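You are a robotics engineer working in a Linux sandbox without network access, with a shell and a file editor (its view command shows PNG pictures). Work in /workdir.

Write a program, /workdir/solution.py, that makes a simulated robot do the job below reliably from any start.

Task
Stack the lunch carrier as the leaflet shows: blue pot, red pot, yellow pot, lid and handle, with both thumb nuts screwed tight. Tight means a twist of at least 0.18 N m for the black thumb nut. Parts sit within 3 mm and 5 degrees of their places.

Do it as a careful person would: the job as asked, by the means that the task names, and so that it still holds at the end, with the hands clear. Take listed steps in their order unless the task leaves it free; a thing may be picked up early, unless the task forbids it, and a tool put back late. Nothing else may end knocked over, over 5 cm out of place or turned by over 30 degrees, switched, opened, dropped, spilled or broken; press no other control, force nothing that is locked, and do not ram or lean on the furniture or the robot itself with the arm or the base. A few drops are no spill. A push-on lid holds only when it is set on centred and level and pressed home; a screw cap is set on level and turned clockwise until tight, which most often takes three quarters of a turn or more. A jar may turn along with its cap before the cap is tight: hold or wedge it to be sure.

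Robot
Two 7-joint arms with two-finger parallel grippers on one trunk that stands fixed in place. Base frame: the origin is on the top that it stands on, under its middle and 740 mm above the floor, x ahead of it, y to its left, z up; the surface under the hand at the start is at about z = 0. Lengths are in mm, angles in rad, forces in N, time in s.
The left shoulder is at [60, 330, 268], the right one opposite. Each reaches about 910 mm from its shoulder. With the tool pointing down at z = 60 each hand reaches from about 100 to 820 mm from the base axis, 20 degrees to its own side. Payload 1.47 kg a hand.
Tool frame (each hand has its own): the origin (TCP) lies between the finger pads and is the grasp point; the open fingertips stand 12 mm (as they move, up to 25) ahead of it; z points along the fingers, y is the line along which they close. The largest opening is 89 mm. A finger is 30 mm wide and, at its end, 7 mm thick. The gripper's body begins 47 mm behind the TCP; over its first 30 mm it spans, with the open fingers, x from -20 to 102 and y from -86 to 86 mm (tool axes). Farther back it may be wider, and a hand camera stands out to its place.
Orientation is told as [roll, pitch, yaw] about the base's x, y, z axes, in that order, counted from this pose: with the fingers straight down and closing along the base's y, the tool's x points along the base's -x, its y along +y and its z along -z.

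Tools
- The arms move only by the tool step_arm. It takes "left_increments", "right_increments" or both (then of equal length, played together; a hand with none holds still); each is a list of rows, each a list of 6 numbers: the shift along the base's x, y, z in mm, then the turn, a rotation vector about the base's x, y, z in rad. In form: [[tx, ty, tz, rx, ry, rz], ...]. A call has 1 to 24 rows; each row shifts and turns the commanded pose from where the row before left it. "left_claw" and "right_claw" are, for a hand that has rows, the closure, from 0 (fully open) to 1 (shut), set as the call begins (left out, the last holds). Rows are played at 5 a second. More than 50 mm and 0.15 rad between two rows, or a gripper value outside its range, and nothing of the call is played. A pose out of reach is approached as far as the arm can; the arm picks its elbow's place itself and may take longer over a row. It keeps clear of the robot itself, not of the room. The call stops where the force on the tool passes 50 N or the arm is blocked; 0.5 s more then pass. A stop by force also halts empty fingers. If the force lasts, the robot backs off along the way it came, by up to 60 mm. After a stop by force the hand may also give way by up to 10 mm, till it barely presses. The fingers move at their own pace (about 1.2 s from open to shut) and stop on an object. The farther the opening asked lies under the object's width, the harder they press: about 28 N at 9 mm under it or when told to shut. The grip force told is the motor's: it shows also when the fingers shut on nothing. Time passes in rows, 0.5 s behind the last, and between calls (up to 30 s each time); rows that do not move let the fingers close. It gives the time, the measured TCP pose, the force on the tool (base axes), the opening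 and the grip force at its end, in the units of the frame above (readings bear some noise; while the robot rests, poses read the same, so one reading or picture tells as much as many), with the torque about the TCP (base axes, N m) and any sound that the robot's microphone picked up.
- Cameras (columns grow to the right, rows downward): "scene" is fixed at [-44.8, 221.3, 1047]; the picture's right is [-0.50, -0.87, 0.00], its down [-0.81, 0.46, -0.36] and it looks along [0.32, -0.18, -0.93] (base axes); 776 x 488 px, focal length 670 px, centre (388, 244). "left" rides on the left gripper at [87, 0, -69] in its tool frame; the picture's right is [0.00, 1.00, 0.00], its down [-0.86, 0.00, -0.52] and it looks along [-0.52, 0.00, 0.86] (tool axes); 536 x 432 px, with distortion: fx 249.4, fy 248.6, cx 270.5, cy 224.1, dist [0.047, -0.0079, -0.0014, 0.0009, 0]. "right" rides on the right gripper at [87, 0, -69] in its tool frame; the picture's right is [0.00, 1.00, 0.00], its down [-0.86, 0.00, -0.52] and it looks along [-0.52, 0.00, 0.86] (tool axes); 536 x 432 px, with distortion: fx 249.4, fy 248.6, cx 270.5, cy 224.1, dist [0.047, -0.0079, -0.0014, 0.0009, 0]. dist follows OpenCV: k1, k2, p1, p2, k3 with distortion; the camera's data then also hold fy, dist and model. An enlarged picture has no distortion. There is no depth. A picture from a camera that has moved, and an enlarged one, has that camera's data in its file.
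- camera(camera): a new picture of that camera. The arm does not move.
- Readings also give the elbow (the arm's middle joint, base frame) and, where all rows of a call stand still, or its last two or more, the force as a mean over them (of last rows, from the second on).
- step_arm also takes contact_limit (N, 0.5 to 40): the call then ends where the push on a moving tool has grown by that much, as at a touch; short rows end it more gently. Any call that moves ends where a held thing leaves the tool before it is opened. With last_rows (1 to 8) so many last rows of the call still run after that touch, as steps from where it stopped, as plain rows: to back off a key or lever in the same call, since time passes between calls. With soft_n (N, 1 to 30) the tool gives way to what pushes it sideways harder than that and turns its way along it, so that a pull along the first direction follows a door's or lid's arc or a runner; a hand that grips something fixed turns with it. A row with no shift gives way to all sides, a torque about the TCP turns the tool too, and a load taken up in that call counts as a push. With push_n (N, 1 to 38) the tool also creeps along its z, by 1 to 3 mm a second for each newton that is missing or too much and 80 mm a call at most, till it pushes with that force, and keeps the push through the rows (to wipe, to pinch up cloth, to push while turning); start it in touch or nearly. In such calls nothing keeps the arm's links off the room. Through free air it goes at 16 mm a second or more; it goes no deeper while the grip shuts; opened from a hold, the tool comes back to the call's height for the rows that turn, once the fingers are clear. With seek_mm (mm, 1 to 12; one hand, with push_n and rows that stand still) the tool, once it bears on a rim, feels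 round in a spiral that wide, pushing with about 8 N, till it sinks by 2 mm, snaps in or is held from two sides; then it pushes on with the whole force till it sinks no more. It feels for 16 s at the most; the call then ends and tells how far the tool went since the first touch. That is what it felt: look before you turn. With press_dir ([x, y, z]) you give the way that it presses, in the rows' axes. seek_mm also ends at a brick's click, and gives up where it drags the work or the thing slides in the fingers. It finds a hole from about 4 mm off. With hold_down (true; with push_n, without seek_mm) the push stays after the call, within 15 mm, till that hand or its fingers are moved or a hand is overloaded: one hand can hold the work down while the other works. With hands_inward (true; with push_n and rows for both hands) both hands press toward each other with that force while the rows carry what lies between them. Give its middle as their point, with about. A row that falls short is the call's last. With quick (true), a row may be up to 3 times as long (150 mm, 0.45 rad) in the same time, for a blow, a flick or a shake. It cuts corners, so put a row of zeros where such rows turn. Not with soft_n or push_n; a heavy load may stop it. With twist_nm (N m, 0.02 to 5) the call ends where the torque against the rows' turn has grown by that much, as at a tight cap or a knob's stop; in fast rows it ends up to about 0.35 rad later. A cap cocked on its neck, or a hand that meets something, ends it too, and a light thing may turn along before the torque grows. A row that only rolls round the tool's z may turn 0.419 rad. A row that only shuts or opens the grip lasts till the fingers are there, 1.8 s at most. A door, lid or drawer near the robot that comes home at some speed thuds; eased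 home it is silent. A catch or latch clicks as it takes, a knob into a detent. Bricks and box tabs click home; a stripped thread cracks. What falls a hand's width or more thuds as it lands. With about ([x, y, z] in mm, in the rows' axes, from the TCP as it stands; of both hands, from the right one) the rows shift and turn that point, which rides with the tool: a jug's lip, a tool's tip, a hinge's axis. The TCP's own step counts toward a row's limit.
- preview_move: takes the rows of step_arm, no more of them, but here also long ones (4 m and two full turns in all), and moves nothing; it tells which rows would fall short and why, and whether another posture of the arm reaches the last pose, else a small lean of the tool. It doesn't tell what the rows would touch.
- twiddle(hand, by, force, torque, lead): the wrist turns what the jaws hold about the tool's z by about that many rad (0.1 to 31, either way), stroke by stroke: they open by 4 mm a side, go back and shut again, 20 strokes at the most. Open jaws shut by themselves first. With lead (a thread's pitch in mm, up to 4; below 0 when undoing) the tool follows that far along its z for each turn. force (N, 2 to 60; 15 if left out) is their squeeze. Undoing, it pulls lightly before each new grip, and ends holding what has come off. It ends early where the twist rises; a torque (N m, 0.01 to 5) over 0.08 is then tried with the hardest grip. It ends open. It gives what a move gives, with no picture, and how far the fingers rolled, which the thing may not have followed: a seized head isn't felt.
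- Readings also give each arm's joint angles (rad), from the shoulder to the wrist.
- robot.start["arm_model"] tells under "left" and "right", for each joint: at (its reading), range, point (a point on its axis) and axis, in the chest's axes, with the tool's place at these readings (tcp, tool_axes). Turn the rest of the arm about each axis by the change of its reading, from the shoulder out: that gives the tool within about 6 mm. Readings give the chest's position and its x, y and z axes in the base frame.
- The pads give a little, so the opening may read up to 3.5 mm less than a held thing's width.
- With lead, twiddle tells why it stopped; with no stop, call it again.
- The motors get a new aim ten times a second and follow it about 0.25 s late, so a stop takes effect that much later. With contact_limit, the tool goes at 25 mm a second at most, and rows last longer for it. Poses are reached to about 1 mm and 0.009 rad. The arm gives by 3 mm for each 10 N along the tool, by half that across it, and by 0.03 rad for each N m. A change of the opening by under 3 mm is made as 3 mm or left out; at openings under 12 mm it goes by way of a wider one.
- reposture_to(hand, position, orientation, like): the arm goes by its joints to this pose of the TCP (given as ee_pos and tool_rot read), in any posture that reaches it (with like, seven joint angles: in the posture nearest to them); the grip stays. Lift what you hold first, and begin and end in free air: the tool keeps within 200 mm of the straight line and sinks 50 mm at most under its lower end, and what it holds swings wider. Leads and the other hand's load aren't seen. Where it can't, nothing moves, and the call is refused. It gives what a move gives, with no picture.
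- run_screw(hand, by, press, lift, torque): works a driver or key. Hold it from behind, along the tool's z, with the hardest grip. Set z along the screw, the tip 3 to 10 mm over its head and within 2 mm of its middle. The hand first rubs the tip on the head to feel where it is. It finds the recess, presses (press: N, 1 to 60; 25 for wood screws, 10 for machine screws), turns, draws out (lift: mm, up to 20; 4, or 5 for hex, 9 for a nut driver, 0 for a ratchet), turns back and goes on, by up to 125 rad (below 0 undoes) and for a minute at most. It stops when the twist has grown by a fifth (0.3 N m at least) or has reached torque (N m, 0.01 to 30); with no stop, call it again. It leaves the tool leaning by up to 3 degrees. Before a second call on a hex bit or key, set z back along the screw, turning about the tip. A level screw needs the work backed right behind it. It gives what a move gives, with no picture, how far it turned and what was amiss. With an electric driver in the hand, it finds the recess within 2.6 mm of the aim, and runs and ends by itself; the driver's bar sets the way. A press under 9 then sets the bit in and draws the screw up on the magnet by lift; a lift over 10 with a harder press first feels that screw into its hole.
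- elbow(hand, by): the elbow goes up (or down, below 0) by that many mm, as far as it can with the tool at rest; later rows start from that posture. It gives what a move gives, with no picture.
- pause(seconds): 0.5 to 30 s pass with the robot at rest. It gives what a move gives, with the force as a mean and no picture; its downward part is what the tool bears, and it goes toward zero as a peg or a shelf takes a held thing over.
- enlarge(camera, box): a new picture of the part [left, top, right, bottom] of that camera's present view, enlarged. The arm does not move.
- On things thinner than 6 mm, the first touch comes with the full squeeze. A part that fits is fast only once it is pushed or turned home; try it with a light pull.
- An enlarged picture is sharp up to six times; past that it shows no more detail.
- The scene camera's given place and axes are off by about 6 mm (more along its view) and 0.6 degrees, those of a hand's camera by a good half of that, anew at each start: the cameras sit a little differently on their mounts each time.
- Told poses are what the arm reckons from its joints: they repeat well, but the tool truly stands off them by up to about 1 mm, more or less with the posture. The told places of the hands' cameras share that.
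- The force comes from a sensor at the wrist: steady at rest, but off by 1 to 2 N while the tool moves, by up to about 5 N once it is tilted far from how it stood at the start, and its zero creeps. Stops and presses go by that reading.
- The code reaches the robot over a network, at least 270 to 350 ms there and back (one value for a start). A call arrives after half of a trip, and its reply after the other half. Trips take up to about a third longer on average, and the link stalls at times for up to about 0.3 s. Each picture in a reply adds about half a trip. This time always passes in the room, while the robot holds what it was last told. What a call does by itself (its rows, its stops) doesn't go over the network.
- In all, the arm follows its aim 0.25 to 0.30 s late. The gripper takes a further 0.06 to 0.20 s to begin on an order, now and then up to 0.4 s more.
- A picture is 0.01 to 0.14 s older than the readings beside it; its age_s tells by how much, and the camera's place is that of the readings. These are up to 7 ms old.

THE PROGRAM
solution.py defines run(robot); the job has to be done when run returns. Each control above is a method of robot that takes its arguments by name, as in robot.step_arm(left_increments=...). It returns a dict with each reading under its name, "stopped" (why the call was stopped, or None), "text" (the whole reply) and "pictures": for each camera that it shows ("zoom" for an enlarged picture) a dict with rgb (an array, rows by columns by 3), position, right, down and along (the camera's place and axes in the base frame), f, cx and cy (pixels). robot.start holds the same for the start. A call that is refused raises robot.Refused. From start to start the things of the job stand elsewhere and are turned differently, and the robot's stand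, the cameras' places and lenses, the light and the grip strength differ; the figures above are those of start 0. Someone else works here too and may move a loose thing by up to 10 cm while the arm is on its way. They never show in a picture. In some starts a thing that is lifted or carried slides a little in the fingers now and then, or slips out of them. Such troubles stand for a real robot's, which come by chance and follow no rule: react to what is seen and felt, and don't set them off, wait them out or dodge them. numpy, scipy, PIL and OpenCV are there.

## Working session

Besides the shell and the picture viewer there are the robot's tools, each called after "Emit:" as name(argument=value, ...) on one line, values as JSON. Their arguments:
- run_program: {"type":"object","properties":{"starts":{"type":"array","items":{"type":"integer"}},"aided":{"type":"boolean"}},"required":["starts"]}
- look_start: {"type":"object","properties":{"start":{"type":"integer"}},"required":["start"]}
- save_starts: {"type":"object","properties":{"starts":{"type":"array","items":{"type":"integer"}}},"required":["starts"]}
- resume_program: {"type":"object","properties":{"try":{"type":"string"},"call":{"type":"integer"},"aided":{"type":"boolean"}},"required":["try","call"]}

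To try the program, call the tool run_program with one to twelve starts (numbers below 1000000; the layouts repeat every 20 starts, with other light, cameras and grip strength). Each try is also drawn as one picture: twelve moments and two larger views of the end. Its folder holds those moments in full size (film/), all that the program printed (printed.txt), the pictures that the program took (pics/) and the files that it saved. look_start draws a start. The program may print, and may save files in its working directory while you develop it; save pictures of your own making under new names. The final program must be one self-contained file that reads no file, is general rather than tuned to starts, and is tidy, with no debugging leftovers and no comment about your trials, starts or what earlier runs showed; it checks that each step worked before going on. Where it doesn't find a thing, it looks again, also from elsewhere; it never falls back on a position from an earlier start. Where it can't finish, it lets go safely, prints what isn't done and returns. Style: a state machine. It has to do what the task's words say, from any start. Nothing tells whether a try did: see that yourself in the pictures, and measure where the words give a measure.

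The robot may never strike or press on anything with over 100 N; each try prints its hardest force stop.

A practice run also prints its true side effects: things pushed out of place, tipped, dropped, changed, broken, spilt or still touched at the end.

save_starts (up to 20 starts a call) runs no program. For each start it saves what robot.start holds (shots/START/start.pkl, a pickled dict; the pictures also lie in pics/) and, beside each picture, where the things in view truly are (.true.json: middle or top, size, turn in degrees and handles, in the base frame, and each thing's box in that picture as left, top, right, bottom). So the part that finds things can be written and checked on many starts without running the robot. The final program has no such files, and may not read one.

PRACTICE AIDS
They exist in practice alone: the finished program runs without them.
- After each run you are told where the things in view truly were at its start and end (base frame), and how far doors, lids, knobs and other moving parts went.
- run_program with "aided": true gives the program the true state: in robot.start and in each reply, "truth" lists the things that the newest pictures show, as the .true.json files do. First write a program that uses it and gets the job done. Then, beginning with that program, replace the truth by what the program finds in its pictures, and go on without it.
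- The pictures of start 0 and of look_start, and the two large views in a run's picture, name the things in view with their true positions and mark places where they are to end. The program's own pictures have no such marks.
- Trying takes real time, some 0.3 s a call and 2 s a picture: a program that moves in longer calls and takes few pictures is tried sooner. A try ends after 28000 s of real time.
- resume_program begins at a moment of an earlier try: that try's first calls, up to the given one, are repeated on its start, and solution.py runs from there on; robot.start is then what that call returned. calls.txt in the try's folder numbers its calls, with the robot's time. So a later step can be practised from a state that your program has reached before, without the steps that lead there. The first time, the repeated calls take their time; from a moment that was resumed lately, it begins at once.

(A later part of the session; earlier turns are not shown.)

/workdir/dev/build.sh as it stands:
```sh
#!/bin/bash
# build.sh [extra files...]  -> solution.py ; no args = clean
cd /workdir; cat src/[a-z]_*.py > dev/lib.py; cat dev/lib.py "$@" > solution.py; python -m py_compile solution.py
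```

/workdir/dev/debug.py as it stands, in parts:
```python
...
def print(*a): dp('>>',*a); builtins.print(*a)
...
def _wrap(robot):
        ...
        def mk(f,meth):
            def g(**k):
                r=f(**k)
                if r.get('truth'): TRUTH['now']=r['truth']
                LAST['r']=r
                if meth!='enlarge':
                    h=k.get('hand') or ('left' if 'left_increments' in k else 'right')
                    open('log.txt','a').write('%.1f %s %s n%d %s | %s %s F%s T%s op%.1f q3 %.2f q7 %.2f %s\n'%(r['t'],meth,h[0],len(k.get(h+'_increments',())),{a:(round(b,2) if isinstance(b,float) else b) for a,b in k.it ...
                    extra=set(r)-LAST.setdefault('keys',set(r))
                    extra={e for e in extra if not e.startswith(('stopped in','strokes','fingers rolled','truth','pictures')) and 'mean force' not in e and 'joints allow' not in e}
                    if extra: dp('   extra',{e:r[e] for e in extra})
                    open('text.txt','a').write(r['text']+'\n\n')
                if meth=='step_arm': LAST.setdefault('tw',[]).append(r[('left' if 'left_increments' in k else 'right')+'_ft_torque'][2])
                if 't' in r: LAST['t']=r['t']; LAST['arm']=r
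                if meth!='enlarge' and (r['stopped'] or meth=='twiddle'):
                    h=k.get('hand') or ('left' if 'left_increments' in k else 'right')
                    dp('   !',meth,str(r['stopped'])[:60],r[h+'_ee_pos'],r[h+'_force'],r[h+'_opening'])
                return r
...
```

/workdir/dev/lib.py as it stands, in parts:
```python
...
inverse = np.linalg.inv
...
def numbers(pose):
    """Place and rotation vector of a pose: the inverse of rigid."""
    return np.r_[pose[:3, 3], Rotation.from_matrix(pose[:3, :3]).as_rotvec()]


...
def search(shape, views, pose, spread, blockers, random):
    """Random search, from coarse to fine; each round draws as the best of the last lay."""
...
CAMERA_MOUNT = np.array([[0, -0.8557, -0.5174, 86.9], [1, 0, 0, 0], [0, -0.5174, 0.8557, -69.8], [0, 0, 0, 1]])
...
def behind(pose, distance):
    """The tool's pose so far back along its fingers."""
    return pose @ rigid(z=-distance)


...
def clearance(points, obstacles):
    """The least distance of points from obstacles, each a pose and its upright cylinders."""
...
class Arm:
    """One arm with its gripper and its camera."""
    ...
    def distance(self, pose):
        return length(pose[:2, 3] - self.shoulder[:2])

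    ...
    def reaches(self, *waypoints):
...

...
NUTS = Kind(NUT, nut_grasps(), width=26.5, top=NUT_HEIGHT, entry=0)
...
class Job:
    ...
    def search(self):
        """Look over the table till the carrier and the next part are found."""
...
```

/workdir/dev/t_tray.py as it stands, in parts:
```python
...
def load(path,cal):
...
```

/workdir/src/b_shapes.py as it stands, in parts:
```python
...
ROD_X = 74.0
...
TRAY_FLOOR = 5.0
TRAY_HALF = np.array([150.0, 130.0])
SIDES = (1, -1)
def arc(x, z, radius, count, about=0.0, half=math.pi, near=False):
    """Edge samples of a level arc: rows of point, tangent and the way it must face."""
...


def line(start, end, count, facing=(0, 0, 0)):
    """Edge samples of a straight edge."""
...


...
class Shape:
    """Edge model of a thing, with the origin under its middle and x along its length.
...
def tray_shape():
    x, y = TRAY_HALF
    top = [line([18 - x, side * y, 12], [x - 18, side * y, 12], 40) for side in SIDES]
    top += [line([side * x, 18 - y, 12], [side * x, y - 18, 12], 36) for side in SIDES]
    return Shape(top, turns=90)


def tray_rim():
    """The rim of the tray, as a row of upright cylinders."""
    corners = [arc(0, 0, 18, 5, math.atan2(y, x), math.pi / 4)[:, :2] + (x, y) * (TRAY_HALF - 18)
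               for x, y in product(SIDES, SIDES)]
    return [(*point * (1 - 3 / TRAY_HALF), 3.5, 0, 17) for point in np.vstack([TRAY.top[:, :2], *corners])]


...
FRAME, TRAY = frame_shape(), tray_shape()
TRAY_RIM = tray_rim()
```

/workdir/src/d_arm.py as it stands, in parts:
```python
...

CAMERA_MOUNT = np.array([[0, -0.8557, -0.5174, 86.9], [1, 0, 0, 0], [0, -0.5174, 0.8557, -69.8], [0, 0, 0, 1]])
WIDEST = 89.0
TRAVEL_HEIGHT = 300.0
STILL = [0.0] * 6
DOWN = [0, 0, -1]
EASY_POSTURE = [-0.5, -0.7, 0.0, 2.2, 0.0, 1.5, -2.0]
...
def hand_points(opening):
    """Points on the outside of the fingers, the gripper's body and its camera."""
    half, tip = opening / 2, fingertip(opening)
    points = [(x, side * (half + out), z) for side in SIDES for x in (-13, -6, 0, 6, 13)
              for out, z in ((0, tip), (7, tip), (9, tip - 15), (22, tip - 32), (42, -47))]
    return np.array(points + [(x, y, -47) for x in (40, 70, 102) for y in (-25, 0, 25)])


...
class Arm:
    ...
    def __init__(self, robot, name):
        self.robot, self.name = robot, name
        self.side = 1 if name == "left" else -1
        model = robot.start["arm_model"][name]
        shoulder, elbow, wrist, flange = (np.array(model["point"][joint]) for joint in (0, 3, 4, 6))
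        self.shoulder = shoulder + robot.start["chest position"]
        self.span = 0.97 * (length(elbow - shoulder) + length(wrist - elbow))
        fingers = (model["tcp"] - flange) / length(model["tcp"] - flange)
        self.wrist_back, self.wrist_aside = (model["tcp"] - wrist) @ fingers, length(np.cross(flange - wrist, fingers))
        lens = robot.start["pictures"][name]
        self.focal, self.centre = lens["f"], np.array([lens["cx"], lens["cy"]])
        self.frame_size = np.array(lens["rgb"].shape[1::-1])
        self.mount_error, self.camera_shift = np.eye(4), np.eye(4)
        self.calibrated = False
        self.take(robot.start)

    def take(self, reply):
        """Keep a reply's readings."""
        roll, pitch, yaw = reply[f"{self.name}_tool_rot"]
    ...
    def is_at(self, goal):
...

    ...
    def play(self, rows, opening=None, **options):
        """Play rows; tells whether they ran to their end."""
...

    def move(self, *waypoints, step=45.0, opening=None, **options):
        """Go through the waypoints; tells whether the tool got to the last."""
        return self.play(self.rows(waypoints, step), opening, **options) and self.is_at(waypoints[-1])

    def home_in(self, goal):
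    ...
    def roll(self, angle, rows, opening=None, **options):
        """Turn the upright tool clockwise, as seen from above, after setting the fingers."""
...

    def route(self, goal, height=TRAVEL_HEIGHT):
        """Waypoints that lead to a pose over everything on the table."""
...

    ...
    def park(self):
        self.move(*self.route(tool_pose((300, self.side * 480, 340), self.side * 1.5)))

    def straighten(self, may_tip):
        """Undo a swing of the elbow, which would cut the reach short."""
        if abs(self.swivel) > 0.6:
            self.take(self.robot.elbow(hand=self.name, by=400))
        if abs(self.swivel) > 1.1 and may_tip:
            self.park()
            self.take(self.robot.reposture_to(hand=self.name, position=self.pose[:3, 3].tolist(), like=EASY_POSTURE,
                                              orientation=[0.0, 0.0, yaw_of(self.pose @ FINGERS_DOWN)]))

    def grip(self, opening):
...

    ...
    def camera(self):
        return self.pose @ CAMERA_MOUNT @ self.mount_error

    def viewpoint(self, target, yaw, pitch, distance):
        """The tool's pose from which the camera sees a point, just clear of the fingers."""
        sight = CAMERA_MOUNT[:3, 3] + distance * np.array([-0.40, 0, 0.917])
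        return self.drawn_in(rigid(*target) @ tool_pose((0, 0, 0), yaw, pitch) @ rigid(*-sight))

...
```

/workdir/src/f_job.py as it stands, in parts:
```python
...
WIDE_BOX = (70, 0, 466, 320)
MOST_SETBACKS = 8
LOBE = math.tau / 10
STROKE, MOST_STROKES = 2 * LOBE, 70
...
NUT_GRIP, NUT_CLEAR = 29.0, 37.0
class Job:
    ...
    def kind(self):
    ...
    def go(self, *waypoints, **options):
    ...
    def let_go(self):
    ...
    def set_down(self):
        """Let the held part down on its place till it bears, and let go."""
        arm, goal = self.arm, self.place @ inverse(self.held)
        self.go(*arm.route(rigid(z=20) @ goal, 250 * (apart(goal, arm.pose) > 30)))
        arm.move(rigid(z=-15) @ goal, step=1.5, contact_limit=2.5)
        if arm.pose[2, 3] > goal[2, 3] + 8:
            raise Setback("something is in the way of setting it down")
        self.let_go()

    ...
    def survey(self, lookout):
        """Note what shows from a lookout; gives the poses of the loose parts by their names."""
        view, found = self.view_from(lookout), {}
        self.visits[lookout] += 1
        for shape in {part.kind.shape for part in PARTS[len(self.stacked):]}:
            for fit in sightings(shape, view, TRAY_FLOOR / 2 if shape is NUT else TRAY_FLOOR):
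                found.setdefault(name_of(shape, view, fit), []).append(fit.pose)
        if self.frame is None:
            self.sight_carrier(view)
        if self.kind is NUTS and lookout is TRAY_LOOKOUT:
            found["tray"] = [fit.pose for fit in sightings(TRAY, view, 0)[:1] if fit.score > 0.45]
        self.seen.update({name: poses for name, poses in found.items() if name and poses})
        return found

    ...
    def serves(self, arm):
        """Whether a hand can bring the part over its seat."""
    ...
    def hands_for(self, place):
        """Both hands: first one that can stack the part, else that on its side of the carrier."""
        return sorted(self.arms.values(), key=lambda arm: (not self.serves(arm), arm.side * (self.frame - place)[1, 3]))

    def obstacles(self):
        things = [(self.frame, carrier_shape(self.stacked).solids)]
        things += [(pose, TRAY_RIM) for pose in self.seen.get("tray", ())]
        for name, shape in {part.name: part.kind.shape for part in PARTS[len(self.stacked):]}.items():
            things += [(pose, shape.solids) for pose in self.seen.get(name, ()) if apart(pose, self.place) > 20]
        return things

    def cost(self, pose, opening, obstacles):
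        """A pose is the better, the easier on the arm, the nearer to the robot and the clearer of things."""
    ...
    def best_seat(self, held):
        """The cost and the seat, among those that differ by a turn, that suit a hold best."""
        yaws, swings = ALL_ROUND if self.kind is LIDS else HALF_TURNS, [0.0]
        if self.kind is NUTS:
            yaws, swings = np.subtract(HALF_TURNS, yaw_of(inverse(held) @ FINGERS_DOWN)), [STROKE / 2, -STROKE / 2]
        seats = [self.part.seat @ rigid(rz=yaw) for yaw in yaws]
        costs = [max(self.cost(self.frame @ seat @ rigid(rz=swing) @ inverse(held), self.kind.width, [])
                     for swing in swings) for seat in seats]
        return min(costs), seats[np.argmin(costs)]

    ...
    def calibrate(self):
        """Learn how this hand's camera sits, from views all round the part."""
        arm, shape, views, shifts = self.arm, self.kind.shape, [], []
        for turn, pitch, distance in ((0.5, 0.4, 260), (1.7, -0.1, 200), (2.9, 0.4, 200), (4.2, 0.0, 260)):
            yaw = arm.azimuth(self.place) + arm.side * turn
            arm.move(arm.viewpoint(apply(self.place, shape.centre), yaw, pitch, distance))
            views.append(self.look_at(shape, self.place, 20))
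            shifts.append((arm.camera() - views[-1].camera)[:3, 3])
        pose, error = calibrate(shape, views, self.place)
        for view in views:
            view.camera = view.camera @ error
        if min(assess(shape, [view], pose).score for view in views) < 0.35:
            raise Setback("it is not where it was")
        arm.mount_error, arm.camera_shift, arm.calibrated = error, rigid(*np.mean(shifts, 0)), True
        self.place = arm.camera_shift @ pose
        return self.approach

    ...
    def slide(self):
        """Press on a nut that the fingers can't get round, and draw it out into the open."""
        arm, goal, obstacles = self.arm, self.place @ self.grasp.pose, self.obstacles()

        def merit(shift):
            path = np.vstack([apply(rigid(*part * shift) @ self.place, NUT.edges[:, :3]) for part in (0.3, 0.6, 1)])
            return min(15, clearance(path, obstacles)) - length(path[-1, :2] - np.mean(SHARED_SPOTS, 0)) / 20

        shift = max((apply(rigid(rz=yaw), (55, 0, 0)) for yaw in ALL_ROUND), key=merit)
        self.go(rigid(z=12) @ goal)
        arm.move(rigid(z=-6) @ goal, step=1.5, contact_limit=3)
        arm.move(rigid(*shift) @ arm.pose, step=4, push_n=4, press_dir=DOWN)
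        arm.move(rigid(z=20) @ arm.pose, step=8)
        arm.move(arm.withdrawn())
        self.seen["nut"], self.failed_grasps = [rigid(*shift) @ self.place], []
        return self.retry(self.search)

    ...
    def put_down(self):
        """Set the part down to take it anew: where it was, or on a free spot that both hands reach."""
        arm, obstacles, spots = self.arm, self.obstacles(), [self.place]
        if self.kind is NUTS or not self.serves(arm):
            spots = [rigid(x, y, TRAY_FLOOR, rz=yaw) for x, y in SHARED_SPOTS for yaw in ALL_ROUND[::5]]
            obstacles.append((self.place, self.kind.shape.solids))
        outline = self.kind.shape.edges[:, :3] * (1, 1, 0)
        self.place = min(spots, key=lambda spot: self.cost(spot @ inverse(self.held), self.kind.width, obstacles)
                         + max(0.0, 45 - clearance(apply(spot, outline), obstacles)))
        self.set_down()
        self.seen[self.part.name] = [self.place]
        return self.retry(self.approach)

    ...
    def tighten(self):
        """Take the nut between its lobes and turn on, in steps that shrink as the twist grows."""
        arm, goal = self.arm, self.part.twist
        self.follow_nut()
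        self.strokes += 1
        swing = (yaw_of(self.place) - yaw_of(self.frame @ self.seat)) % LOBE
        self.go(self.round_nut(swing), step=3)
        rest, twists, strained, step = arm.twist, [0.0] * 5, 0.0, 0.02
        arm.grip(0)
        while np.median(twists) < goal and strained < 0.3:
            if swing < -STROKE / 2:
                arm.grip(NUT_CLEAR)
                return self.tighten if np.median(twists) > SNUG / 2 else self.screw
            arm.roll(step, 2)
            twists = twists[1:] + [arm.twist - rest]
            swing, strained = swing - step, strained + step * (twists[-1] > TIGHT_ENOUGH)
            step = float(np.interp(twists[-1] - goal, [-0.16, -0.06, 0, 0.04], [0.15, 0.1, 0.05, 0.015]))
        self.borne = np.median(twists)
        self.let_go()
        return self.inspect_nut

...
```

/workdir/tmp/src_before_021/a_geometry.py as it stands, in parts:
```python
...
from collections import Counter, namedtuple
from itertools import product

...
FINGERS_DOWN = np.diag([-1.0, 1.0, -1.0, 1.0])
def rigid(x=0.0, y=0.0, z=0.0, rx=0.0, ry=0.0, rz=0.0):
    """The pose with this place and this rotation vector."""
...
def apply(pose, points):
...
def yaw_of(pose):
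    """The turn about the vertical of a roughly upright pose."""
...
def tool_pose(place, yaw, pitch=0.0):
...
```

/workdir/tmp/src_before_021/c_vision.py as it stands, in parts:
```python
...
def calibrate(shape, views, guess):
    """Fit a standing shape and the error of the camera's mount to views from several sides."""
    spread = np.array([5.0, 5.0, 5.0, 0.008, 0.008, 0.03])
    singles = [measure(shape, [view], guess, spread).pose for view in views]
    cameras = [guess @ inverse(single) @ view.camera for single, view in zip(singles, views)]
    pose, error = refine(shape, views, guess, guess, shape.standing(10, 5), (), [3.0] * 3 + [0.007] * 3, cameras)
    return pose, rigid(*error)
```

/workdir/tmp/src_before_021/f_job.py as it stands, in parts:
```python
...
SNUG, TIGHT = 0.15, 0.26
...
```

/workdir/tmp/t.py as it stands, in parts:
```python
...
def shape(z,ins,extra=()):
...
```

```bash
cd /workdir && for s in 42 44 46 47 48 50 52 55; do echo == $s; grep -A3 "tighten" runs/022_start$s/dbg.txt | grep "   tw" | cut -c1-170; done
```

```text
== 42
   tw -1 6 14 17 15 -1 -1 0
   tw 1 9 12 9 19 13 17 16 23 24 28 29 1 0 1
   tw 2 6 27 31 29 30 1 1 0
   tw -1 10 47 39 38 0 -1 0
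== 44
   tw 1 0 9 14 11 2 18 14 1 -1 0
   tw -1 1 7 10 12 11 19 21 0
   tw -1 1 22 25 26 28 0 -1 -1
   tw 2 3 14 4 26 33 33 34 1 0 1
== 46
   tw 2 3 12 15 18 16 2 3 2
   tw 3 -2 -1 15 17 22 29 29 34 2 2 2
   tw 2 1 21 20 11 23 30 36 33 2 2 2
== 47
   tw -1 0 5 14 12 15 0 0 0
   tw 0 1 -1 11 10 12 13 16 14 13 23 22 27 0
   tw 0 8 25 29 29 28 1 0 1
   tw 0 -11 17 7 34 26 36 -1 0 0
== 48
   tw -1 1 7 13 19 14 -1 0 -1
   tw -1 -3 -3 13 15 12 13 19 21 24 22 26 -1 -2 0
   tw -2 5 24 33 31 -1 -2 -2
   tw -1 6 36 36 30 -2 -1 -2
== 50
   tw 0 0 8 4 -3 17 16 16 0 0 0
   tw 0 3 9 12 11 8 16 19 0
   tw -1 0 21 15 10 -6 20 24 27 -1 -1 0
   tw -1 0 22 17 10 -6 33 27 34 0 0 -1
   tw 0 -1 10 -5 43 44 45 0 -1 0
== 52
   tw 0 -1 6 15 16 14 1 0 1
   tw 1 4 5 11 16 15 20 14 28 20 33 25 36 0 0 1
   tw 1 -7 27 21 19 9 43 47 47 0 0 0
== 55
   tw -1 1 16 15 14 -1 -1 -1
   tw -1 -1 7 6 -1 10 11 12 16 19 21 -1
   tw 0 -4 -3 24 22 33 -1 0 -1
   tw 0 4 30 31 33 -1 -1 -1
   tw 0 3 45 43 36 -1 -1 -1
```

```bash
cd /workdir && cat dev/t_tray.py; cat dev/t_grasp.py; cat > tmp/t_mount.py <<'EOF'
import sys,glob,pickle; sys.path.insert(0,'/workdir/dev')
from lib import *
np.set_printoptions(precision=2,suppress=True,linewidth=200)
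for f in sorted(glob.glob('/workdir/runs/022*/start.pkl'))+sorted(glob.glob('/workdir/shots/*/start.pkl'))[:20]:
    s=pickle.load(open(f,'rb'))
    class R: start=s
    out=[]
    for n in('left','right'):
        a=Arm(R,n); p=s['pictures'][n]
        told=np.eye(4); told[:3,:3]=Rotation.from_matrix(np.c_[p['right'],p['down'],p['along']]).as_matrix(); told[:3,3]=p['position']
        d=numbers(inverse(CAMERA_MOUNT)@inverse(a.pose)@told)
        out.append(d*[1,1,1,1000,1000,1000])
    print(f.split('/')[-2],*out, s['pictures']['left']['f'])
EOF
python tmp/t_mount.py
```

```text
import pickle,glob,sys,json
exec(open('dev/lib.py').read())
np.set_printoptions(precision=1,suppress=True,linewidth=200)
def load(path,cal):
    d=json.load(open(path[:-4]+'.json')); d['rgb']=cv2.imread(path)[:,:,::-1].copy()
    told=np.eye(4); told[:3,:3]=Rotation.from_matrix(np.c_[d['right'],d['down'],d['along']]).as_matrix(); told[:3,3]=d['position']
    return View(d,cal[1]@told@cal[0]),d
if __name__=='__main__':
  for f in sorted(glob.glob('runs/022_start*')):
    st=sorted(glob.glob(f+'/state_*search.pkl')); st=[s for s in st if pickle.load(open(s,'rb'))['stacked']==5]
    if not st: continue
    k=pickle.load(open(st[0],'rb')); t0=int(st[0].split('_')[-2])
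    pics=sorted(glob.glob(f+'/pics/*zoom.png')); en=[float(l.split()[1]) for l in open(f+'/calls.txt') if 'enlarge' in l]
    p=[p for p,t in zip(pics,en) if t>t0+2][0]
    v,d=load(p,k['arms']['right'])
    m=sorted(glob.glob(f+'/m*_HANDLE.pkl')); t=[(x['centre'][:2],x['yaw']) for x in pickle.load(open(m[0],'rb'))['truth'] if 'tray' in x['name'] and x['centre'][1]<0][0]
    T=rigid(*t[0],0,rz=math.radians(t[1]+90))
    fits=[measure(TRAY,[v],c,TRAY.standing(2.5),tries=1) for c in candidates(TRAY,v,0,3)]
    print(p[9:],np.round(d['position']),t,'true sc %.2f n%d'%assess(TRAY,[v],T,tolerance=1)[1:],*['| %s %.0f %.2f n%d'%(x.pose[:3,3],math.degrees(yaw_of(x.pose)),x.score,x.shown) for x in fits[:2]])
import sys,glob,pickle; sys.path.insert(0,'/workdir/dev')
exec(open('/workdir/dev/lib.py').read())
folder,pat=sys.argv[1:3]
class R:
    start=pickle.load(open('/workdir/runs/%s/start.pkl'%folder,'rb'))
job=Job(R); k=pickle.load(open(sorted(glob.glob('/workdir/runs/%s/state_%s*.pkl'%(folder,pat)))[0],'rb'))
job.stacked=PARTS[:k['stacked']]; job.arm=job.arms[k['hand']]
for n in('seen','frame','place'): setattr(job,n,k.get(n))
if len(sys.argv)>3: job.seen["tray"]=[rigid(*map(float,sys.argv[3:5]),0,rz=float(sys.argv[5]))]
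print(job.place[:3,3],{n:len(v) for n,v in job.seen.items()})
def reaches(*w):
    g=w[-1]; a=job.arm; e=g@FINGERS_DOWN; yaw=yaw_of(e); gr=[x for x in job.kind.grasps if np.allclose(job.place@x.pose,g)][0]
    print('dy %.2f lean %.2f open %d pen %.0f strain %.1f gap %.1f'%(wrap(yaw-a.azimuth(job.place)),numbers(rigid(rz=-yaw)@e)[4],gr.opening,gr.penalty,a.strain(g),clearance(apply(g,hand_points(gr.opening)),job.obstacles())),np.round(g[:3,3])); return False
job.arm.reaches=reaches; job.best_grasp()
022_start41 [-0.13 -0.94 -1.15 -1.33 -1.11 -1.36] [-0.3  -0.36 -0.57 -0.81 -0.59 -2.27] 249.4
022_start42 [-1.1   0.07 -0.31  1.08  0.   -0.54] [-0.87  0.58  0.    2.02 -0.03 -2.14] 249.4
022_start44 [1.6  1.06 0.18 0.41 0.07 1.68] [ 0.9   0.62 -0.44  0.36 -0.24  1.81] 249.4
022_start45 [-0.1   0.89  0.65  0.27  0.41 -0.64] [ 0.4   0.44  0.35  0.11  0.49 -1.54] 249.4
022_start46 [ 0.43 -0.75 -0.69 -0.45  1.29  0.92] [-0.22 -0.39 -0.7  -0.53  1.13 -0.48] 249.4
022_start47 [-1.47  0.63 -0.08  0.45  1.58  0.24] [-0.87  0.98  0.12 -0.36  0.7  -0.44] 249.4
022_start48 [ 0.7  -0.43 -0.84  0.36  0.21  1.78] [ 0.58 -0.62 -0.72  0.36  1.18  1.1 ] 249.4
022_start49 [ 1.01 -0.5   1.8   1.16 -0.06 -0.25] [ 0.34 -0.03 -0.46 -0.06  0.67 -0.76] 249.4
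022_start50 [ 1.4   0.87  0.29  0.27  0.7  -0.35] [ 1.25  0.79 -0.38  0.42 -0.56 -1.38] 249.4
022_start52 [-0.7   1.66  0.54  0.36 -0.42  0.57] [-0.5   1.23  0.28  0.85 -1.35  0.2 ] 249.4
022_start53 [ 0.8   1.27  0.42  0.45  0.79 -0.11] [ 0.8   0.78  7.02 -0.67  1.06  0.09] 249.4
022_start55 [ 0.5   1.16  0.59  2.61 -0.7   1.32] [ 0.73  1.17  0.27  3.44 -1.08  0.66] 249.4
0 [ 0.36  1.13  0.45  0.14 -1.25  0.65] [ 0.2   0.62  0.14  0.   -0.22  0.74] 249.4
1 [-1.2   0.77  0.47  0.05 -0.95  0.13] [-0.7   0.72 -0.03  0.5   0.02  0.12] 249.4
10 [ 0.46  0.87  0.29 -0.5   0.88  1.66] [ 0.4   0.62  0.14 -0.36  0.69  1.  ] 249.4
11 [ 0.93  0.36 -0.02  0.09  0.93 -0.39] [ 0.8   0.4  -0.46  0.41  1.14 -0.02] 249.4
12 [ 0.8  -0.72 -1.13  0.14 -0.52 -1.02] [ 0.22 -0.29 -0.88  0.19  0.26 -2.41] 249.4
13 [ 1.1   0.93  0.21 -0.22 -0.97 -1.72] [ 1.24  0.62 -0.44 -0.98 -2.34 -1.32] 249.4
14 [ 1.1  -0.35 -0.89  2.05 -0.68  0.84] [ 0.32 -0.44 -0.62  1.17 -0.87  1.8 ] 249.4
15 [-1.   -0.43  1.49 -1.34 -0.37  0.39] [-0.6   0.17 -0.48 -1.39  0.19  0.48] 249.4
16 [-1.5   0.57 -0.36  0.05  0.13  1.88] [-0.87  1.15  0.23  0.28  1.55  1.62] 249.4
17 [ 0.6  -2.72 -0.71  1.17  0.99  1.29] [-0.16 -0.27 -0.83  1.56  1.19 -0.43] 249.4
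18 [-0.77  1.24  0.28  1.44  1.11  0.3 ] [-0.3   1.32  0.33  0.58  0.47 -0.57] 249.4
19 [ 0.1  -0.82 -0.96 -1.3  -1.31  0.23] [-0.5  -0.36 -0.57 -1.11 -1.47 -0.51] 249.4
2 [-0.6  -0.89 -0.65  0.5   0.78 -1.08] [-0.77  0.13 -0.58  0.81  1.94 -1.78] 249.4
3 [-1.    0.62  0.14 -1.25  0.37  0.2 ] [-0.83  0.83  0.06 -2.08  0.65  0.28] 249.4
4 [-0.4  -0.72 -1.13  2.74  0.23  0.13] [-0.4  -0.43 -0.84  2.83 -1.4   0.2 ] 249.4
5 [-0.87  1.24  0.28  0.28  1.17 -0.43] [-0.2   1.13 -0.13  0.86  0.31  0.65] 249.4
6 [1.   1.27 0.42 0.41 0.3  0.68] [ 1.    0.61 -0.13  0.11 -0.35  0.48] 249.4
7 [ 0.9  -0.92 -0.79 -1.83 -0.86 -0.39] [ 0.7  -0.55 -0.71 -2.67 -0.59 -0.  ] 249.4
8 [ 1.1  -0.27 -0.25  1.11 -1.    1.28] [ 0.53 -0.38 -0.34 -0.36 -0.64  0.47] 249.4
9 [ 0.23  1.33  0.69 -0.71  0.25 -2.19] [ 0.5   0.96  0.03  1.02  0.21 -0.58] 249.4
```

```bash
cd /workdir && cp -r src tmp/src_before_023 && cat > tmp/ed.py <<'EOF'
def sub(path,old,new,count=1):
    s=open('/workdir/src/'+path).read()
    assert s.count(old)==count,(path,old[:60],s.count(old))
    open('/workdir/src/'+path,'w').write(s.replace(old,new))
EOF
cat > tmp/e1.py <<'EOF'
import sys; sys.path.insert(0,'/workdir/tmp')
from ed import sub
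sub('b_shapes.py','''    x, y = TRAY_HALF
    top = [line([18 - x, side * y, 12], [x - 18, side * y, 12], 40) for side in SIDES]
    top += [line([side * x, 18 - y, 12], [side * x, y - 18, 12], 36) for side in SIDES]
    return Shape(top, turns=90)
''','''    def border(inset, z):
        x, y = TRAY_HALF - inset
        return ([line([18 - x, side * y, z], [x - 18, side * y, z], 40) for side in SIDES]
                + [line([side * x, 18 - y, z], [side * x, y - 18, z], 36) for side in SIDES])

    return Shape(border(1, 16), border(4.5, 16) + border(6, TRAY_FLOOR), turns=90)
''')
sub('b_shapes.py','''    corners = [arc(0, 0, 18, 5, math.atan2(y, x), math.pi / 4)[:, :2] + (x, y) * (TRAY_HALF - 18)
               for x, y in product(SIDES, SIDES)]
    return [(*point * (1 - 3 / TRAY_HALF), 3.5, 0, 17) for point in np.vstack([TRAY.top[:, :2], *corners])]
''','''    corners = [arc(0, 0, 18, 5, math.atan2(y, x), math.pi / 4)[:, :2] + (x, y) * (TRAY_HALF - 19)
               for x, y in product(SIDES, SIDES)]
    return [(*point * (1 - 2 / TRAY_HALF), 3.5, 0, 17) for point in np.vstack([TRAY.top[:, :2], *corners])]
''')
sub('b_shapes.py','TRAY_RIM = tray_rim()\n','TRAY_RIM = tray_rim()\nHANDLE_PEGS = [(side * ROD_X, 0, 3.5, 0, 20) for side in SIDES]\n')
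sub('f_job.py','if fit.score > 0.45]','if fit.score > 0.42]')
sub('f_job.py','''        things += [(pose, TRAY_RIM) for pose in self.seen.get("tray", ())]
''','''        if self.kind is NUTS:
            things += [(pose, TRAY_RIM) for pose in self.seen.get("tray", ())]
            things += [(pose, HANDLE_PEGS) for pose in self.seen.get("handle", ())]
''')
# camera mount
sub('d_arm.py','[0, -0.5174, 0.8557, -69.8]','[0, -0.5174, 0.8557, -70.0]')
sub('d_arm.py','''        self.calibrated = False
        self.take(robot.start)
''','''        self.calibrated = False
        self.take(robot.start)
        forward = apply(inverse(self.pose), lens["position"])[2] - CAMERA_MOUNT[2, 3]
        self.mount = CAMERA_MOUNT @ rigid(z=forward / CAMERA_MOUNT[2, 2])
''')
sub('d_arm.py','self.pose @ CAMERA_MOUNT @ self.mount_error','self.pose @ self.mount @ self.mount_error')
sub('d_arm.py','sight = CAMERA_MOUNT[:3, 3] +','sight = self.mount[:3, 3] +')
sub('c_vision.py','[3.0] * 3 + [0.007] * 3','[3, 3, 6] + [0.007] * 3')
# guarded descents
sub('d_arm.py','''    return np.array(points + [(x, y, -47) for x in (40, 70, 102) for y in (-25, 0, 25)])
''','''    body = [(x, y) for x in (45, 80, 118) for y in (-60, -30, 0, 30, 60)] + [(-60, 0), (-42, 42), (-42, -42)]
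    return np.array(points + [(x, y, z) for x, y in body for z in range(-45, -240, -35) if x > 0 or z < -77])
''')
sub('d_arm.py','TRAVEL_HEIGHT = 300.0\n','TRAVEL_HEIGHT, CLEAR_HEIGHT = 300.0, 225.0\nBRISK = 45.0\n')
sub('d_arm.py','''    def move(self, *waypoints, step=45.0, opening=None, **options):
        """Go through the waypoints; tells whether the tool got to the last."""
        return self.play(self.rows(waypoints, step), opening, **options) and self.is_at(waypoints[-1])
''','''    def move(self, *waypoints, step=BRISK, opening=None, **options):
        """Go through the waypoints, gently once they lead down among the things; tells whether it got there."""
        rows = self.rows(waypoints, step)
        rises = np.array(rows)[:, 2]
        wary = (self.pose[2, 3] + rises.cumsum() < CLEAR_HEIGHT) & (rises < 1) & (step == BRISK)
        brisk = wary.argmax() if wary.any() else len(rows)
        return (self.play(rows[:brisk], opening, **options) and self.play(rows[brisk:], opening, contact_limit=8)
                and self.is_at(waypoints[-1]))
''')
sub('d_arm.py','''        self.move(*self.route(tool_pose((300, self.side * 480, 340), self.side * 1.5)))
''','''        return self.move(*self.route(tool_pose((300, self.side * 480, 340), self.side * 1.5)))
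''')
sub('d_arm.py','''        if abs(self.swivel) > 0.6:
            self.take(self.robot.elbow(hand=self.name, by=400))
        if abs(self.swivel) > 1.1 and may_tip:
            self.park()
            self.take(self.robot.reposture_to(hand=self.name, position=self.pose[:3, 3].tolist(), like=EASY_POSTURE,
                                              orientation=[0.0, 0.0, yaw_of(self.pose @ FINGERS_DOWN)]))
''','''        with suppress(self.robot.Refused):
            if abs(self.swivel) > 0.6:
                self.take(self.robot.elbow(hand=self.name, by=400))
            if abs(self.swivel) > 1.1 and may_tip and self.park():
                self.take(self.robot.reposture_to(hand=self.name, position=self.pose[:3, 3].tolist(), like=EASY_POSTURE,
                                                  orientation=[0.0, 0.0, yaw_of(self.pose @ FINGERS_DOWN)]))
''')
sub('a_geometry.py','from itertools import product','from contextlib import suppress\nfrom itertools import product')
# calibrate
sub('f_job.py','((0.5, 0.4, 260), (1.7, -0.1, 200), (2.9, 0.4, 200), (4.2, 0.0, 260))','((0.5, 0.4, 290), (1.7, -0.1, 235), (2.9, 0.4, 235), (4.2, 0.0, 290))')
sub('f_job.py','arm.move(arm.viewpoint(apply(self.place, shape.centre), yaw, pitch, distance))','arm.move(*arm.route(arm.viewpoint(apply(self.place, shape.centre), yaw, pitch, distance), 250))')
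sub('f_job.py','MOST_SETBACKS = 8','MOST_SETBACKS = 10')
# tighten
sub('f_job.py','''        rest, twists, strained, step = arm.twist, [0.0] * 5, 0.0, 0.02
        arm.grip(0)
        while np.median(twists) < goal and strained < 0.3:
            if swing < -STROKE / 2:
                arm.grip(NUT_CLEAR)
                return self.tighten if np.median(twists) > SNUG / 2 else self.screw
            arm.roll(step, 2)
            twists = twists[1:] + [arm.twist - rest]
''','''        rest, twists, strained, step, self.borne = arm.twist, [0.0] * 2, 0.0, 0.02, 0.0
        arm.grip(0)
        while self.borne < goal and strained < 0.3:
            if swing < -STROKE / 2:
                arm.grip(NUT_CLEAR)
                return self.tighten if self.borne > SNUG / 2 else self.screw
            arm.roll(step, 2)
            twists.append(arm.twist - rest)
            self.borne = sorted(twists)[-3]
''')
sub('f_job.py','''        self.borne = np.median(twists)
        self.let_go()''','''        self.let_go()''')
sub('f_job.py','''        """Take the nut between its lobes and turn on, in steps that shrink as the twist grows."""''','''        """Take the nut between its lobes and turn on in shrinking steps, till three readings show the twist."""''')
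EOF
python tmp/e1.py && grep -n "stops so far" -m1 runs/022_start49/dbg.txt; sed -i "s/'stopped in','strokes'/'stops so far','stopped in','strokes'/" dev/debug.py; cut -c1-200 runs/022_start45/dbg.txt | tail -60
```

```text
216:   extra {'stops so far': '1, the hardest at 104 N'}
   m51 NUT [ 105.5 -173.9   35.8]/52.5/t1.6 sc 0.65 n 107  [104,-174,42]/161/t0 [249,-242,13]/-82/t0
   slid [ 0.7  0.5 -0.5  0.2  1.6  0.1] held [ 5.8  0.5 30. ] open 26.0
440s aim nut
   true frame [414,177,88]/0/t0 part [158,-169,218]/161/t0 [249,-242,13]/-82/t0
440s put_down nut
   ! step_arm stopped in row 16 (left hand): the force on the tool changed [276.4, -151.7, 36.9] [-0.1, 0.2, 0.8] 26.0
   extra {'left hand out of reach, approached as far as the arm can': 'row 4 (row 4: the arm would meet the other arm; short by 8.0 mm and 0.0 rad)'}
457s approach nut
   extra {'left hand out of reach, approached as far as the arm can': 'row 1'}
   extra {'left hand out of reach, approached as far as the arm can': 'row 1 (row 1: the arm would meet the other arm; short by 34.0 mm and 0.0 rad)'}
   m52 NUT [ 282.4 -150.1    6.1]/-119.0/t0.1 sc 0.69 n 125  [282,-150,13]/-11/t0 [249,-242,13]/-82/t0
   true frame [414,177,88]/0/t0 part [282,-150,13]/-11/t0 [249,-242,13]/-82/t0
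492s pick nut
   m53 NUT [ 292.7 -150.4   39.3]/-118.9/t1.5 sc 0.63 n 116  [291,-150,45]/-11/t1 [249,-242,13]/-82/t0
   slid [ 0.9 -0.  -0.9 -0.8  1.2 -0.9] held [10.6  0.  31.1] open 27.1
502s aim nut
   true frame [414,177,88]/0/t0 part [377,-150,202]/-11/t1 [249,-242,13]/-82/t0
502s put_down nut
   extra {'right hand out of reach, approached as far as the arm can': 'row 15 (row 15: the arm would meet the other arm; short by 9.0 mm and 0.14 rad)'}
>> nut: the hand did not get where it was to go
508s recover nut
   m54 NUT [293.8 -83.8 237.1]/-15.9/t1.3 sc 0.65 n 113  [294,-84,244]/91/t1 [249,-242,13]/-82/t0
   slid [-1.7  0.6  1.3  0.3 -1.5 -0.2] held [ 8.9  0.6 32.3] open 27.1
509s aim nut
   true frame [414,177,88]/0/t0 part [294,-84,244]/91/t1 [249,-242,13]/-82/t0
509s put_down nut
   ! step_arm stopped in row 16 (right hand): the force on the tool change [336.2, -102.9, 38.8] [-0.1, 0.6, 0.5] 27.1
   extra {'right hand out of reach, approached as far as the arm can': 'row 4 (row 4: the arm would meet the other arm; short by 15.0 mm and 0.0 rad)'}
522s approach nut
   extra {'right hand out of reach, approached as far as the arm can': 'row 1 (row 1: the arm would meet the other arm; short by 40.0 mm and 0.0 rad)'}
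   extra {'left hand out of reach, approached as far as the arm can': 'row 1'}
   extra {'left hand out of reach, approached as far as the arm can': 'row 1 (row 1: the arm would meet the other arm; short by 34.0 mm and 0.0 rad)'}
   extra {'right hand out of reach, approached as far as the arm can': 'row 1'}
   extra {'right hand out of reach, approached as far as the arm can': 'row 1 (row 1: the arm would meet the other arm; short by 36.0 mm and 0.0 rad)'}
   true frame [414,177,88]/0/t0 part [340,-110,13]/107/t0 [249,-242,13]/-82/t0
>> nut: it found no way there; nothing moved
543s recover nut
   extra {'right hand out of reach, approached as far as the arm can': 'row 1 (row 1: the arm would meet the other arm; short by 6.0 mm and 0.0 rad)'}
   extra {'right hand out of reach, approached as far as the arm can': 'row 1 (row 1: the arm would meet the other arm; short by 33.0 mm and 0.0 rad)'}
   extra {'right hand out of reach, approached as far as the arm can': 'row 1'}
   extra {'right hand out of reach, approached as far as the arm can': 'row 1 (row 1: the arm would meet the other arm; short by 39.0 mm and 0.0 rad)'}
>> nut: it found no way there; nothing moved
549s recover nut
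   extra {'right hand out of reach, approached as far as the arm can': 'row 1 (row 1: the arm would meet the other arm; short by 6.0 mm and 0.0 rad)'}
   extra {'right hand out of reach, approached as far as the arm can': 'row 1 (row 1: the arm would meet the other arm; short by 33.0 mm and 0.0 rad)'}
   extra {'right hand out of reach, approached as far as the arm can': 'row 1'}
   extra {'right hand out of reach, approached as far as the arm can': 'row 1 (row 1: the arm would meet the other arm; short by 39.0 mm and 0.0 rad)'}
>> nut: it found no way there; nothing moved
555s recover nut
   extra {'right hand out of reach, approached as far as the arm can': 'row 1 (row 1: the arm would meet the other arm; short by 6.0 mm and 0.0 rad)'}
   extra {'right hand out of reach, approached as far as the arm can': 'row 1 (row 1: the arm would meet the other arm; short by 33.0 mm and 0.0 rad)'}
   extra {'right hand out of reach, approached as far as the arm can': 'row 1'}
   extra {'right hand out of reach, approached as far as the arm can': 'row 1 (row 1: the arm would meet the other arm; short by 39.0 mm and 0.0 rad)'}
>> nut: it found no way there; nothing moved
561s give_up nut
>> Not done: nut, nut, nut
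   extra {'right hand out of reach, approached as far as the arm can': 'row 1 (row 1: the arm would meet the other arm; short by 6.0 mm and 0.0 rad)'}
   extra {'right hand out of reach, approached as far as the arm can': 'row 1 (row 1: the arm would meet the other arm; short by 33.0 mm and 0.0 rad)'}
   extra {'right hand out of reach, approached as far as the arm can': 'row 1 (row 1: the arm would meet the other arm; short by 39.0 mm and 0.0 rad)'}
real 790 s, cpu 91 s
```

```bash
cd /workdir && awk '$1>395 && $1<470' runs/022_start45/log.txt | cut -c1-200; python - <<'EOF'
import re
t=open('/workdir/runs/022_start45/text.txt').read().split('\n\n')
for b in t:
    m=re.search(r'\bt: ([\d.]+)',b)
    if m and 415<float(m.group(1))<465:
        print(m.group(1),*[l for l in b.split('\n') if 'elbow' in l or 'right_ee' in l])
EOF
```

```text
395.2 step_arm l n4 {} | [81.3, -115.0, 104.5] [0.0, 0.0, -2.239] F[0.1, 0.1, 0.2] T[-0.02, 0.02, -0.01] op40.5 q3 0.75 q7 2.53 
396.9 step_arm l n4 {} | [81.3, -115.1, 250.2] [0.0, 0.0, -2.239] F[-0.2, 0.3, 0.2] T[-0.04, -0.02, -0.01] op40.5 q3 0.74 q7 2.35 
398.0 elbow l n0 {'hand': 'left', 'by': 400} | [81.2, -115.2, 249.9] [-0.002, 0.0, -2.239] F[-0.1, 0.1, 0.4] T[-0.02, -0.01, -0.01] op40.5 q3 0.74 q7 2.35 
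403.3 step_arm l n22 {} | [299.8, 479.8, 339.4] [0.003, 0.0, 1.499] F[-0.2, 0.2, 0.5] T[-0.04, -0.02, -0.01] op40.5 q3 -0.63 q7 -1.00 
406.2 step_arm r n10 {'right_claw': 0.0} | [404.8, -160.2, 324.6] [-0.004, 0.347, -0.7] F[0.0, 0.3, 0.2] T[-0.07, 0.0, 0.0] op88.3 q3 0.23 q7 -2.23 
410.5 step_arm r n7 {'right_claw': 0.0} | [214.4, -191.2, 323.3] [0.004, 0.353, -0.7] F[-0.3, 0.3, 0.0] T[-0.05, -0.04, -0.01] op88.3 q3 0.17 q7 -2.24 
414.2 step_arm r n9 {} | [299.6, -480.9, 340.5] [0.005, 0.002, -1.501] F[0.0, 0.3, 0.2] T[-0.05, -0.01, 0.0] op88.3 q3 -0.14 q7 -2.10 
416.6 elbow l n0 {'hand': 'left', 'by': 400} | [300.2, 479.6, 340.1] [0.003, -0.002, 1.501] F[0.3, -0.1, 0.2] T[0.01, 0.06, -0.01] op40.5 q3 -0.23 q7 -2.03 
429.4 step_arm l n22 {'left_claw': 0.6} | [114.1, -172.4, 80.2] [0.002, -0.302, -3.058] F[-0.2, 0.6, 0.3] T[-0.1, -0.03, 0.01] op35.6 q3 0.72 q7 1.43 
431.4 step_arm l n1 {} | [110.1, -172.6, 57.8] [0.002, -0.302, -3.058] F[-0.2, 0.2, 0.2] T[-0.05, -0.02, -0.01] op35.6 q3 0.69 q7 1.45 
434.3 step_arm l n10 {'contact_limit': 3} | [102.0, -173.5, 31.5] [-0.002, -0.297, -3.062] F[0.0, 0.2, 1.1] T[-0.04, -0.03, -0.01] op35.6 q3 0.65 q7 1.47 
435.8 step_arm l n1 {'left_claw': 1.0} | [102.1, -173.5, 31.7] [-0.002, -0.297, -3.06] F[0.0, 0.3, 1.1] T[-0.04, -0.02, -0.01] op26.0 q3 0.65 q7 1.47 
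437.7 step_arm l n5 {} | [108.7, -173.2, 66.2] [-0.002, -0.297, -3.062] F[-0.1, 0.2, 0.5] T[-0.05, -0.03, -0.01] op26.0 q3 0.69 q7 1.44 
440.5 step_arm l n5 {} | [162.2, -168.6, 242.6] [-0.002, -0.297, -3.06] F[0.3, -0.1, 0.4] T[0.0, 0.02, -0.01] op26.0 q3 0.75 q7 1.33 
446.2 step_arm l n24 {} | [275.8, -151.6, 210.9] [0.002, -0.324, 0.208] F[-0.1, 0.2, 0.2] T[-0.03, 0.03, -0.01] op26.0 q3 1.21 q7 -1.22 
447.9 step_arm l n4 {} | [275.8, -151.9, 55.1] [0.003, -0.323, 0.209] F[0.1, 0.4, 0.0] T[-0.07, 0.03, -0.02] op26.0 q3 0.96 q7 -0.97 
451.9 step_arm l n24 {'contact_limit': 2.5} | [276.4, -151.7, 36.9] [0.003, -0.323, 0.209] F[-0.1, 0.2, 0.8] T[-0.07, 0.04, -0.03] op26.0 q3 0.93 q7 -0.94 stopped in row 16 (left hand): the force on t
453.4 step_arm l n1 {'left_claw': 0.54} | [276.5, -151.6, 36.8] [0.003, -0.323, 0.209] F[0.0, 0.3, 0.5] T[-0.05, 0.04, -0.02] op40.5 q3 0.93 q7 -0.94 
455.1 step_arm l n4 {} | [268.4, -152.9, 60.1] [0.003, -0.323, 0.209] F[0.0, 0.5, 0.1] T[-0.07, 0.03, -0.04] op40.5 q3 0.97 q7 -0.96 
456.8 step_arm l n5 {} | [224.5, -162.5, 196.5] [-0.003, -0.323, 0.21] F[0.2, 0.5, 0.4] T[-0.08, 0.06, -0.03] op40.5 q3 1.20 q7 -1.10 
458.2 elbow l n0 {'hand': 'left', 'by': 400} | [224.3, -162.6, 196.8] [-0.002, -0.323, 0.21] F[0.1, 0.3, 0.3] T[-0.05, 0.04, -0.02] op40.5 q3 0.86 q7 -1.22 
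416.6 left_elbow: [-85.0, 309.9, 526.9] right_ee_pos: [299.7, -480.5, 340.4] right_elbow: [-77.0, -286.1, 529.1]
429.4 left_elbow: [165.1, 200.1, 513.8] right_ee_pos: [299.7, -480.4, 340.4] right_elbow: [-77.0, -286.1, 529.1]
431.4 left_elbow: [171.1, 190.3, 505.9] right_ee_pos: [299.7, -480.4, 340.4] right_elbow: [-77.0, -286.1, 529.1]
434.3 left_elbow: [175.0, 175.9, 495.0] right_ee_pos: [299.7, -480.4, 340.4] right_elbow: [-77.0, -286.1, 529.1]
435.8 left_elbow: [175.0, 175.9, 495.0] right_ee_pos: [299.7, -480.4, 340.4] right_elbow: [-77.0, -286.1, 529.1]
437.7 left_elbow: [166.9, 191.9, 509.0] right_ee_pos: [299.7, -480.4, 340.4] right_elbow: [-77.0, -286.1, 529.1]
440.5 left_elbow: [128.2, 245.0, 545.1] right_ee_pos: [299.7, -480.4, 340.4] right_elbow: [-77.0, -286.1, 529.1]
446.2 left_elbow: [186.1, 248.9, 525.0] right_ee_pos: [299.7, -480.0, 340.4] right_elbow: [-77.0, -286.1, 529.1]
447.9 left_elbow: [234.9, 206.9, 475.2] right_ee_pos: [299.6, -480.2, 340.4] right_elbow: [-77.0, -286.1, 529.1]
451.9 left_elbow: [238.9, 201.0, 466.9] right_ee_pos: [299.6, -480.1, 340.4] right_elbow: [-77.0, -286.1, 529.1]
453.4 left_elbow: [239.9, 201.0, 466.8] right_ee_pos: [299.6, -480.1, 340.4] right_elbow: [-77.0, -286.1, 529.1]
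455.1 left_elbow: [231.0, 207.1, 477.9] right_ee_pos: [299.6, -480.1, 340.4] right_elbow: [-77.0, -286.1, 529.1]
456.8 left_elbow: [180.2, 236.3, 524.0] right_ee_pos: [299.6, -480.1, 340.4] right_elbow: [-77.0, -286.1, 529.1]
458.2 left_elbow: [133.2, 232.3, 539.1] right_ee_pos: [299.6, -480.1, 340.4] right_elbow: [-77.0, -286.1, 529.1]
```

```bash
cd /workdir && cat > tmp/e2.py <<'EOF'
import sys; sys.path.insert(0,'/workdir/tmp')
from ed import sub
sub('f_job.py','''        """Both hands: first one that can stack the part, else that on its side of the carrier."""
        return sorted(self.arms.values(), key=lambda arm: (not self.serves(arm), arm.side * (self.frame - place)[1, 3]))
''','''        """Both hands, the better first: it keeps clear of the other arm, can stack the part, is on its side."""
        def drawbacks(arm):
            crowded = any(other.distance(place) < 270 for other in self.arms.values() if other is not arm)
            return crowded, not self.serves(arm), arm.side * (self.frame - place)[1, 3]

        return sorted(self.arms.values(), key=drawbacks)
''')
sub('f_job.py','''        self.place = min(spots, key=lambda spot: self.cost(spot @ inverse(self.held), self.kind.width, obstacles)
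                         + max(0.0, 45 - clearance(apply(spot, outline), obstacles)))
        self.set_down()
''','''        spots.sort(key=lambda spot: self.cost(spot @ inverse(self.held), self.kind.width, obstacles)
                   + max(0.0, 45 - clearance(apply(spot, outline), obstacles)))
        goals = ((spot, spot @ inverse(self.held)) for spot in spots)
        self.place = next((spot for spot, goal in goals if arm.reaches(*arm.route(goal, 250), behind(goal, 220))), spots[0])
        self.set_down()
''')
sub('f_job.py','''        self.go(rigid(z=12) @ goal)
        arm.move(rigid(z=-6) @ goal, step=1.5, contact_limit=3)
''','''        goal = rigid(*-0.09 * shift) @ goal
        self.go(rigid(z=12) @ goal)
        arm.move(rigid(z=-6) @ goal, step=1.5, contact_limit=3)
''')
EOF
python tmp/e2.py && dev/build.sh dev/debug.py && python - <<'EOF'
import json,glob
for s in range(20):
    t=json.load(open('/workdir/shots/%d/pics/000_scene.true.json'%s)) if glob.glob('/workdir/shots/%d/pics/000_scene.true.json'%s) else None
    if s==0: print(json.dumps(t)[:1500])
EOF
ls shots/0 shots/0/pics; ls runs/020_start29 | head -5; grep -n "left the tool" runs/*/text.txt | cut -c1-150
```

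```text
{"time_s": 0.0, "things": [{"name": "lunch carrier frame", "centre": [363.0, 185.0, 88.0], "size": [168.0, 120.0, 176.0], "yaw": -141.0, "tilt": 0, "foot_top_z": [0.0, 177.0], "box": [225, 207, 339, 302]}, {"name": "blue lunch pot", "centre": [421.0, 484.0, 27.0], "size": [170.0, 112.0, 44.0], "yaw": -82.0, "tilt": 0, "foot_top_z": [5.0, 49.0], "box": [100, 282, 147, 357]}, {"name": "red lunch pot", "centre": [428.0, -59.0, 27.0], "size": [170.0, 112.0, 44.0], "yaw": -91.0, "tilt": 0, "foot_top_z": [5.0, 49.0], "box": [354, 131, 443, 200]}, {"name": "yellow lunch pot", "centre": [276.0, 464.0, 27.0], "size": [170.0, 112.0, 44.0], "yaw": -82.0, "tilt": 0, "foot_top_z": [5.0, 49.0], "box": [91, 355, 195, 434]}, {"name": "white lunch pot lid", "centre": [281.0, -27.0, 21.0], "size": [112.0, 112.0, 32.0], "yaw": -91.0, "tilt": 0, "foot_top_z": [5.0, 37.0], "box": [392, 216, 460, 279]}, {"name": "carrying handle", "centre": [372.0, -186.0, 41.0], "size": [171.0, 23.0, 72.0], "yaw": -1.0, "tilt": 0, "foot_top_z": [5.0, 77.0], "box": [451, 117, 509, 203]}, {"name": "black thumb nut", "centre": [185.0, -162.0, 8.0], "size": [28.0, 28.0, 15.0], "yaw": -170.0, "tilt": 0, "foot_top_z": [0.0, 15.0], "box": [516, 249, 534, 267]}, {"name": "black thumb nut", "centre": [290.0, -126.0, 13.0], "size": [28.0, 28.0, 15.0], "yaw": 79.0, "tilt": 0, "foot_top_z": [5.0, 20.0], "box": [465, 207, 482, 225]}, {"name": "lunch carrier leaflet", "centre": [635.0, 192.0, 133.0], "size": [420.0, 193.0, 265
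shots/0:
pics
start.pkl

shots/0/pics:
000_left.json
000_left.png
000_left.true.json
000_right.json
000_right.png
000_right.true.json
000_scene.json
000_scene.png
000_scene.true.json
calls.txt
dbg.txt
film
film.png
log.txt
runs/019_start20/text.txt:805:stopped in row 4 (right hand): the held thing left the tool; the commanded pose is now the measured one
runs/022_start55/text.txt:1696:stopped in row 5 (right hand): the held thing left the tool; the commanded pose is now the measured one
```

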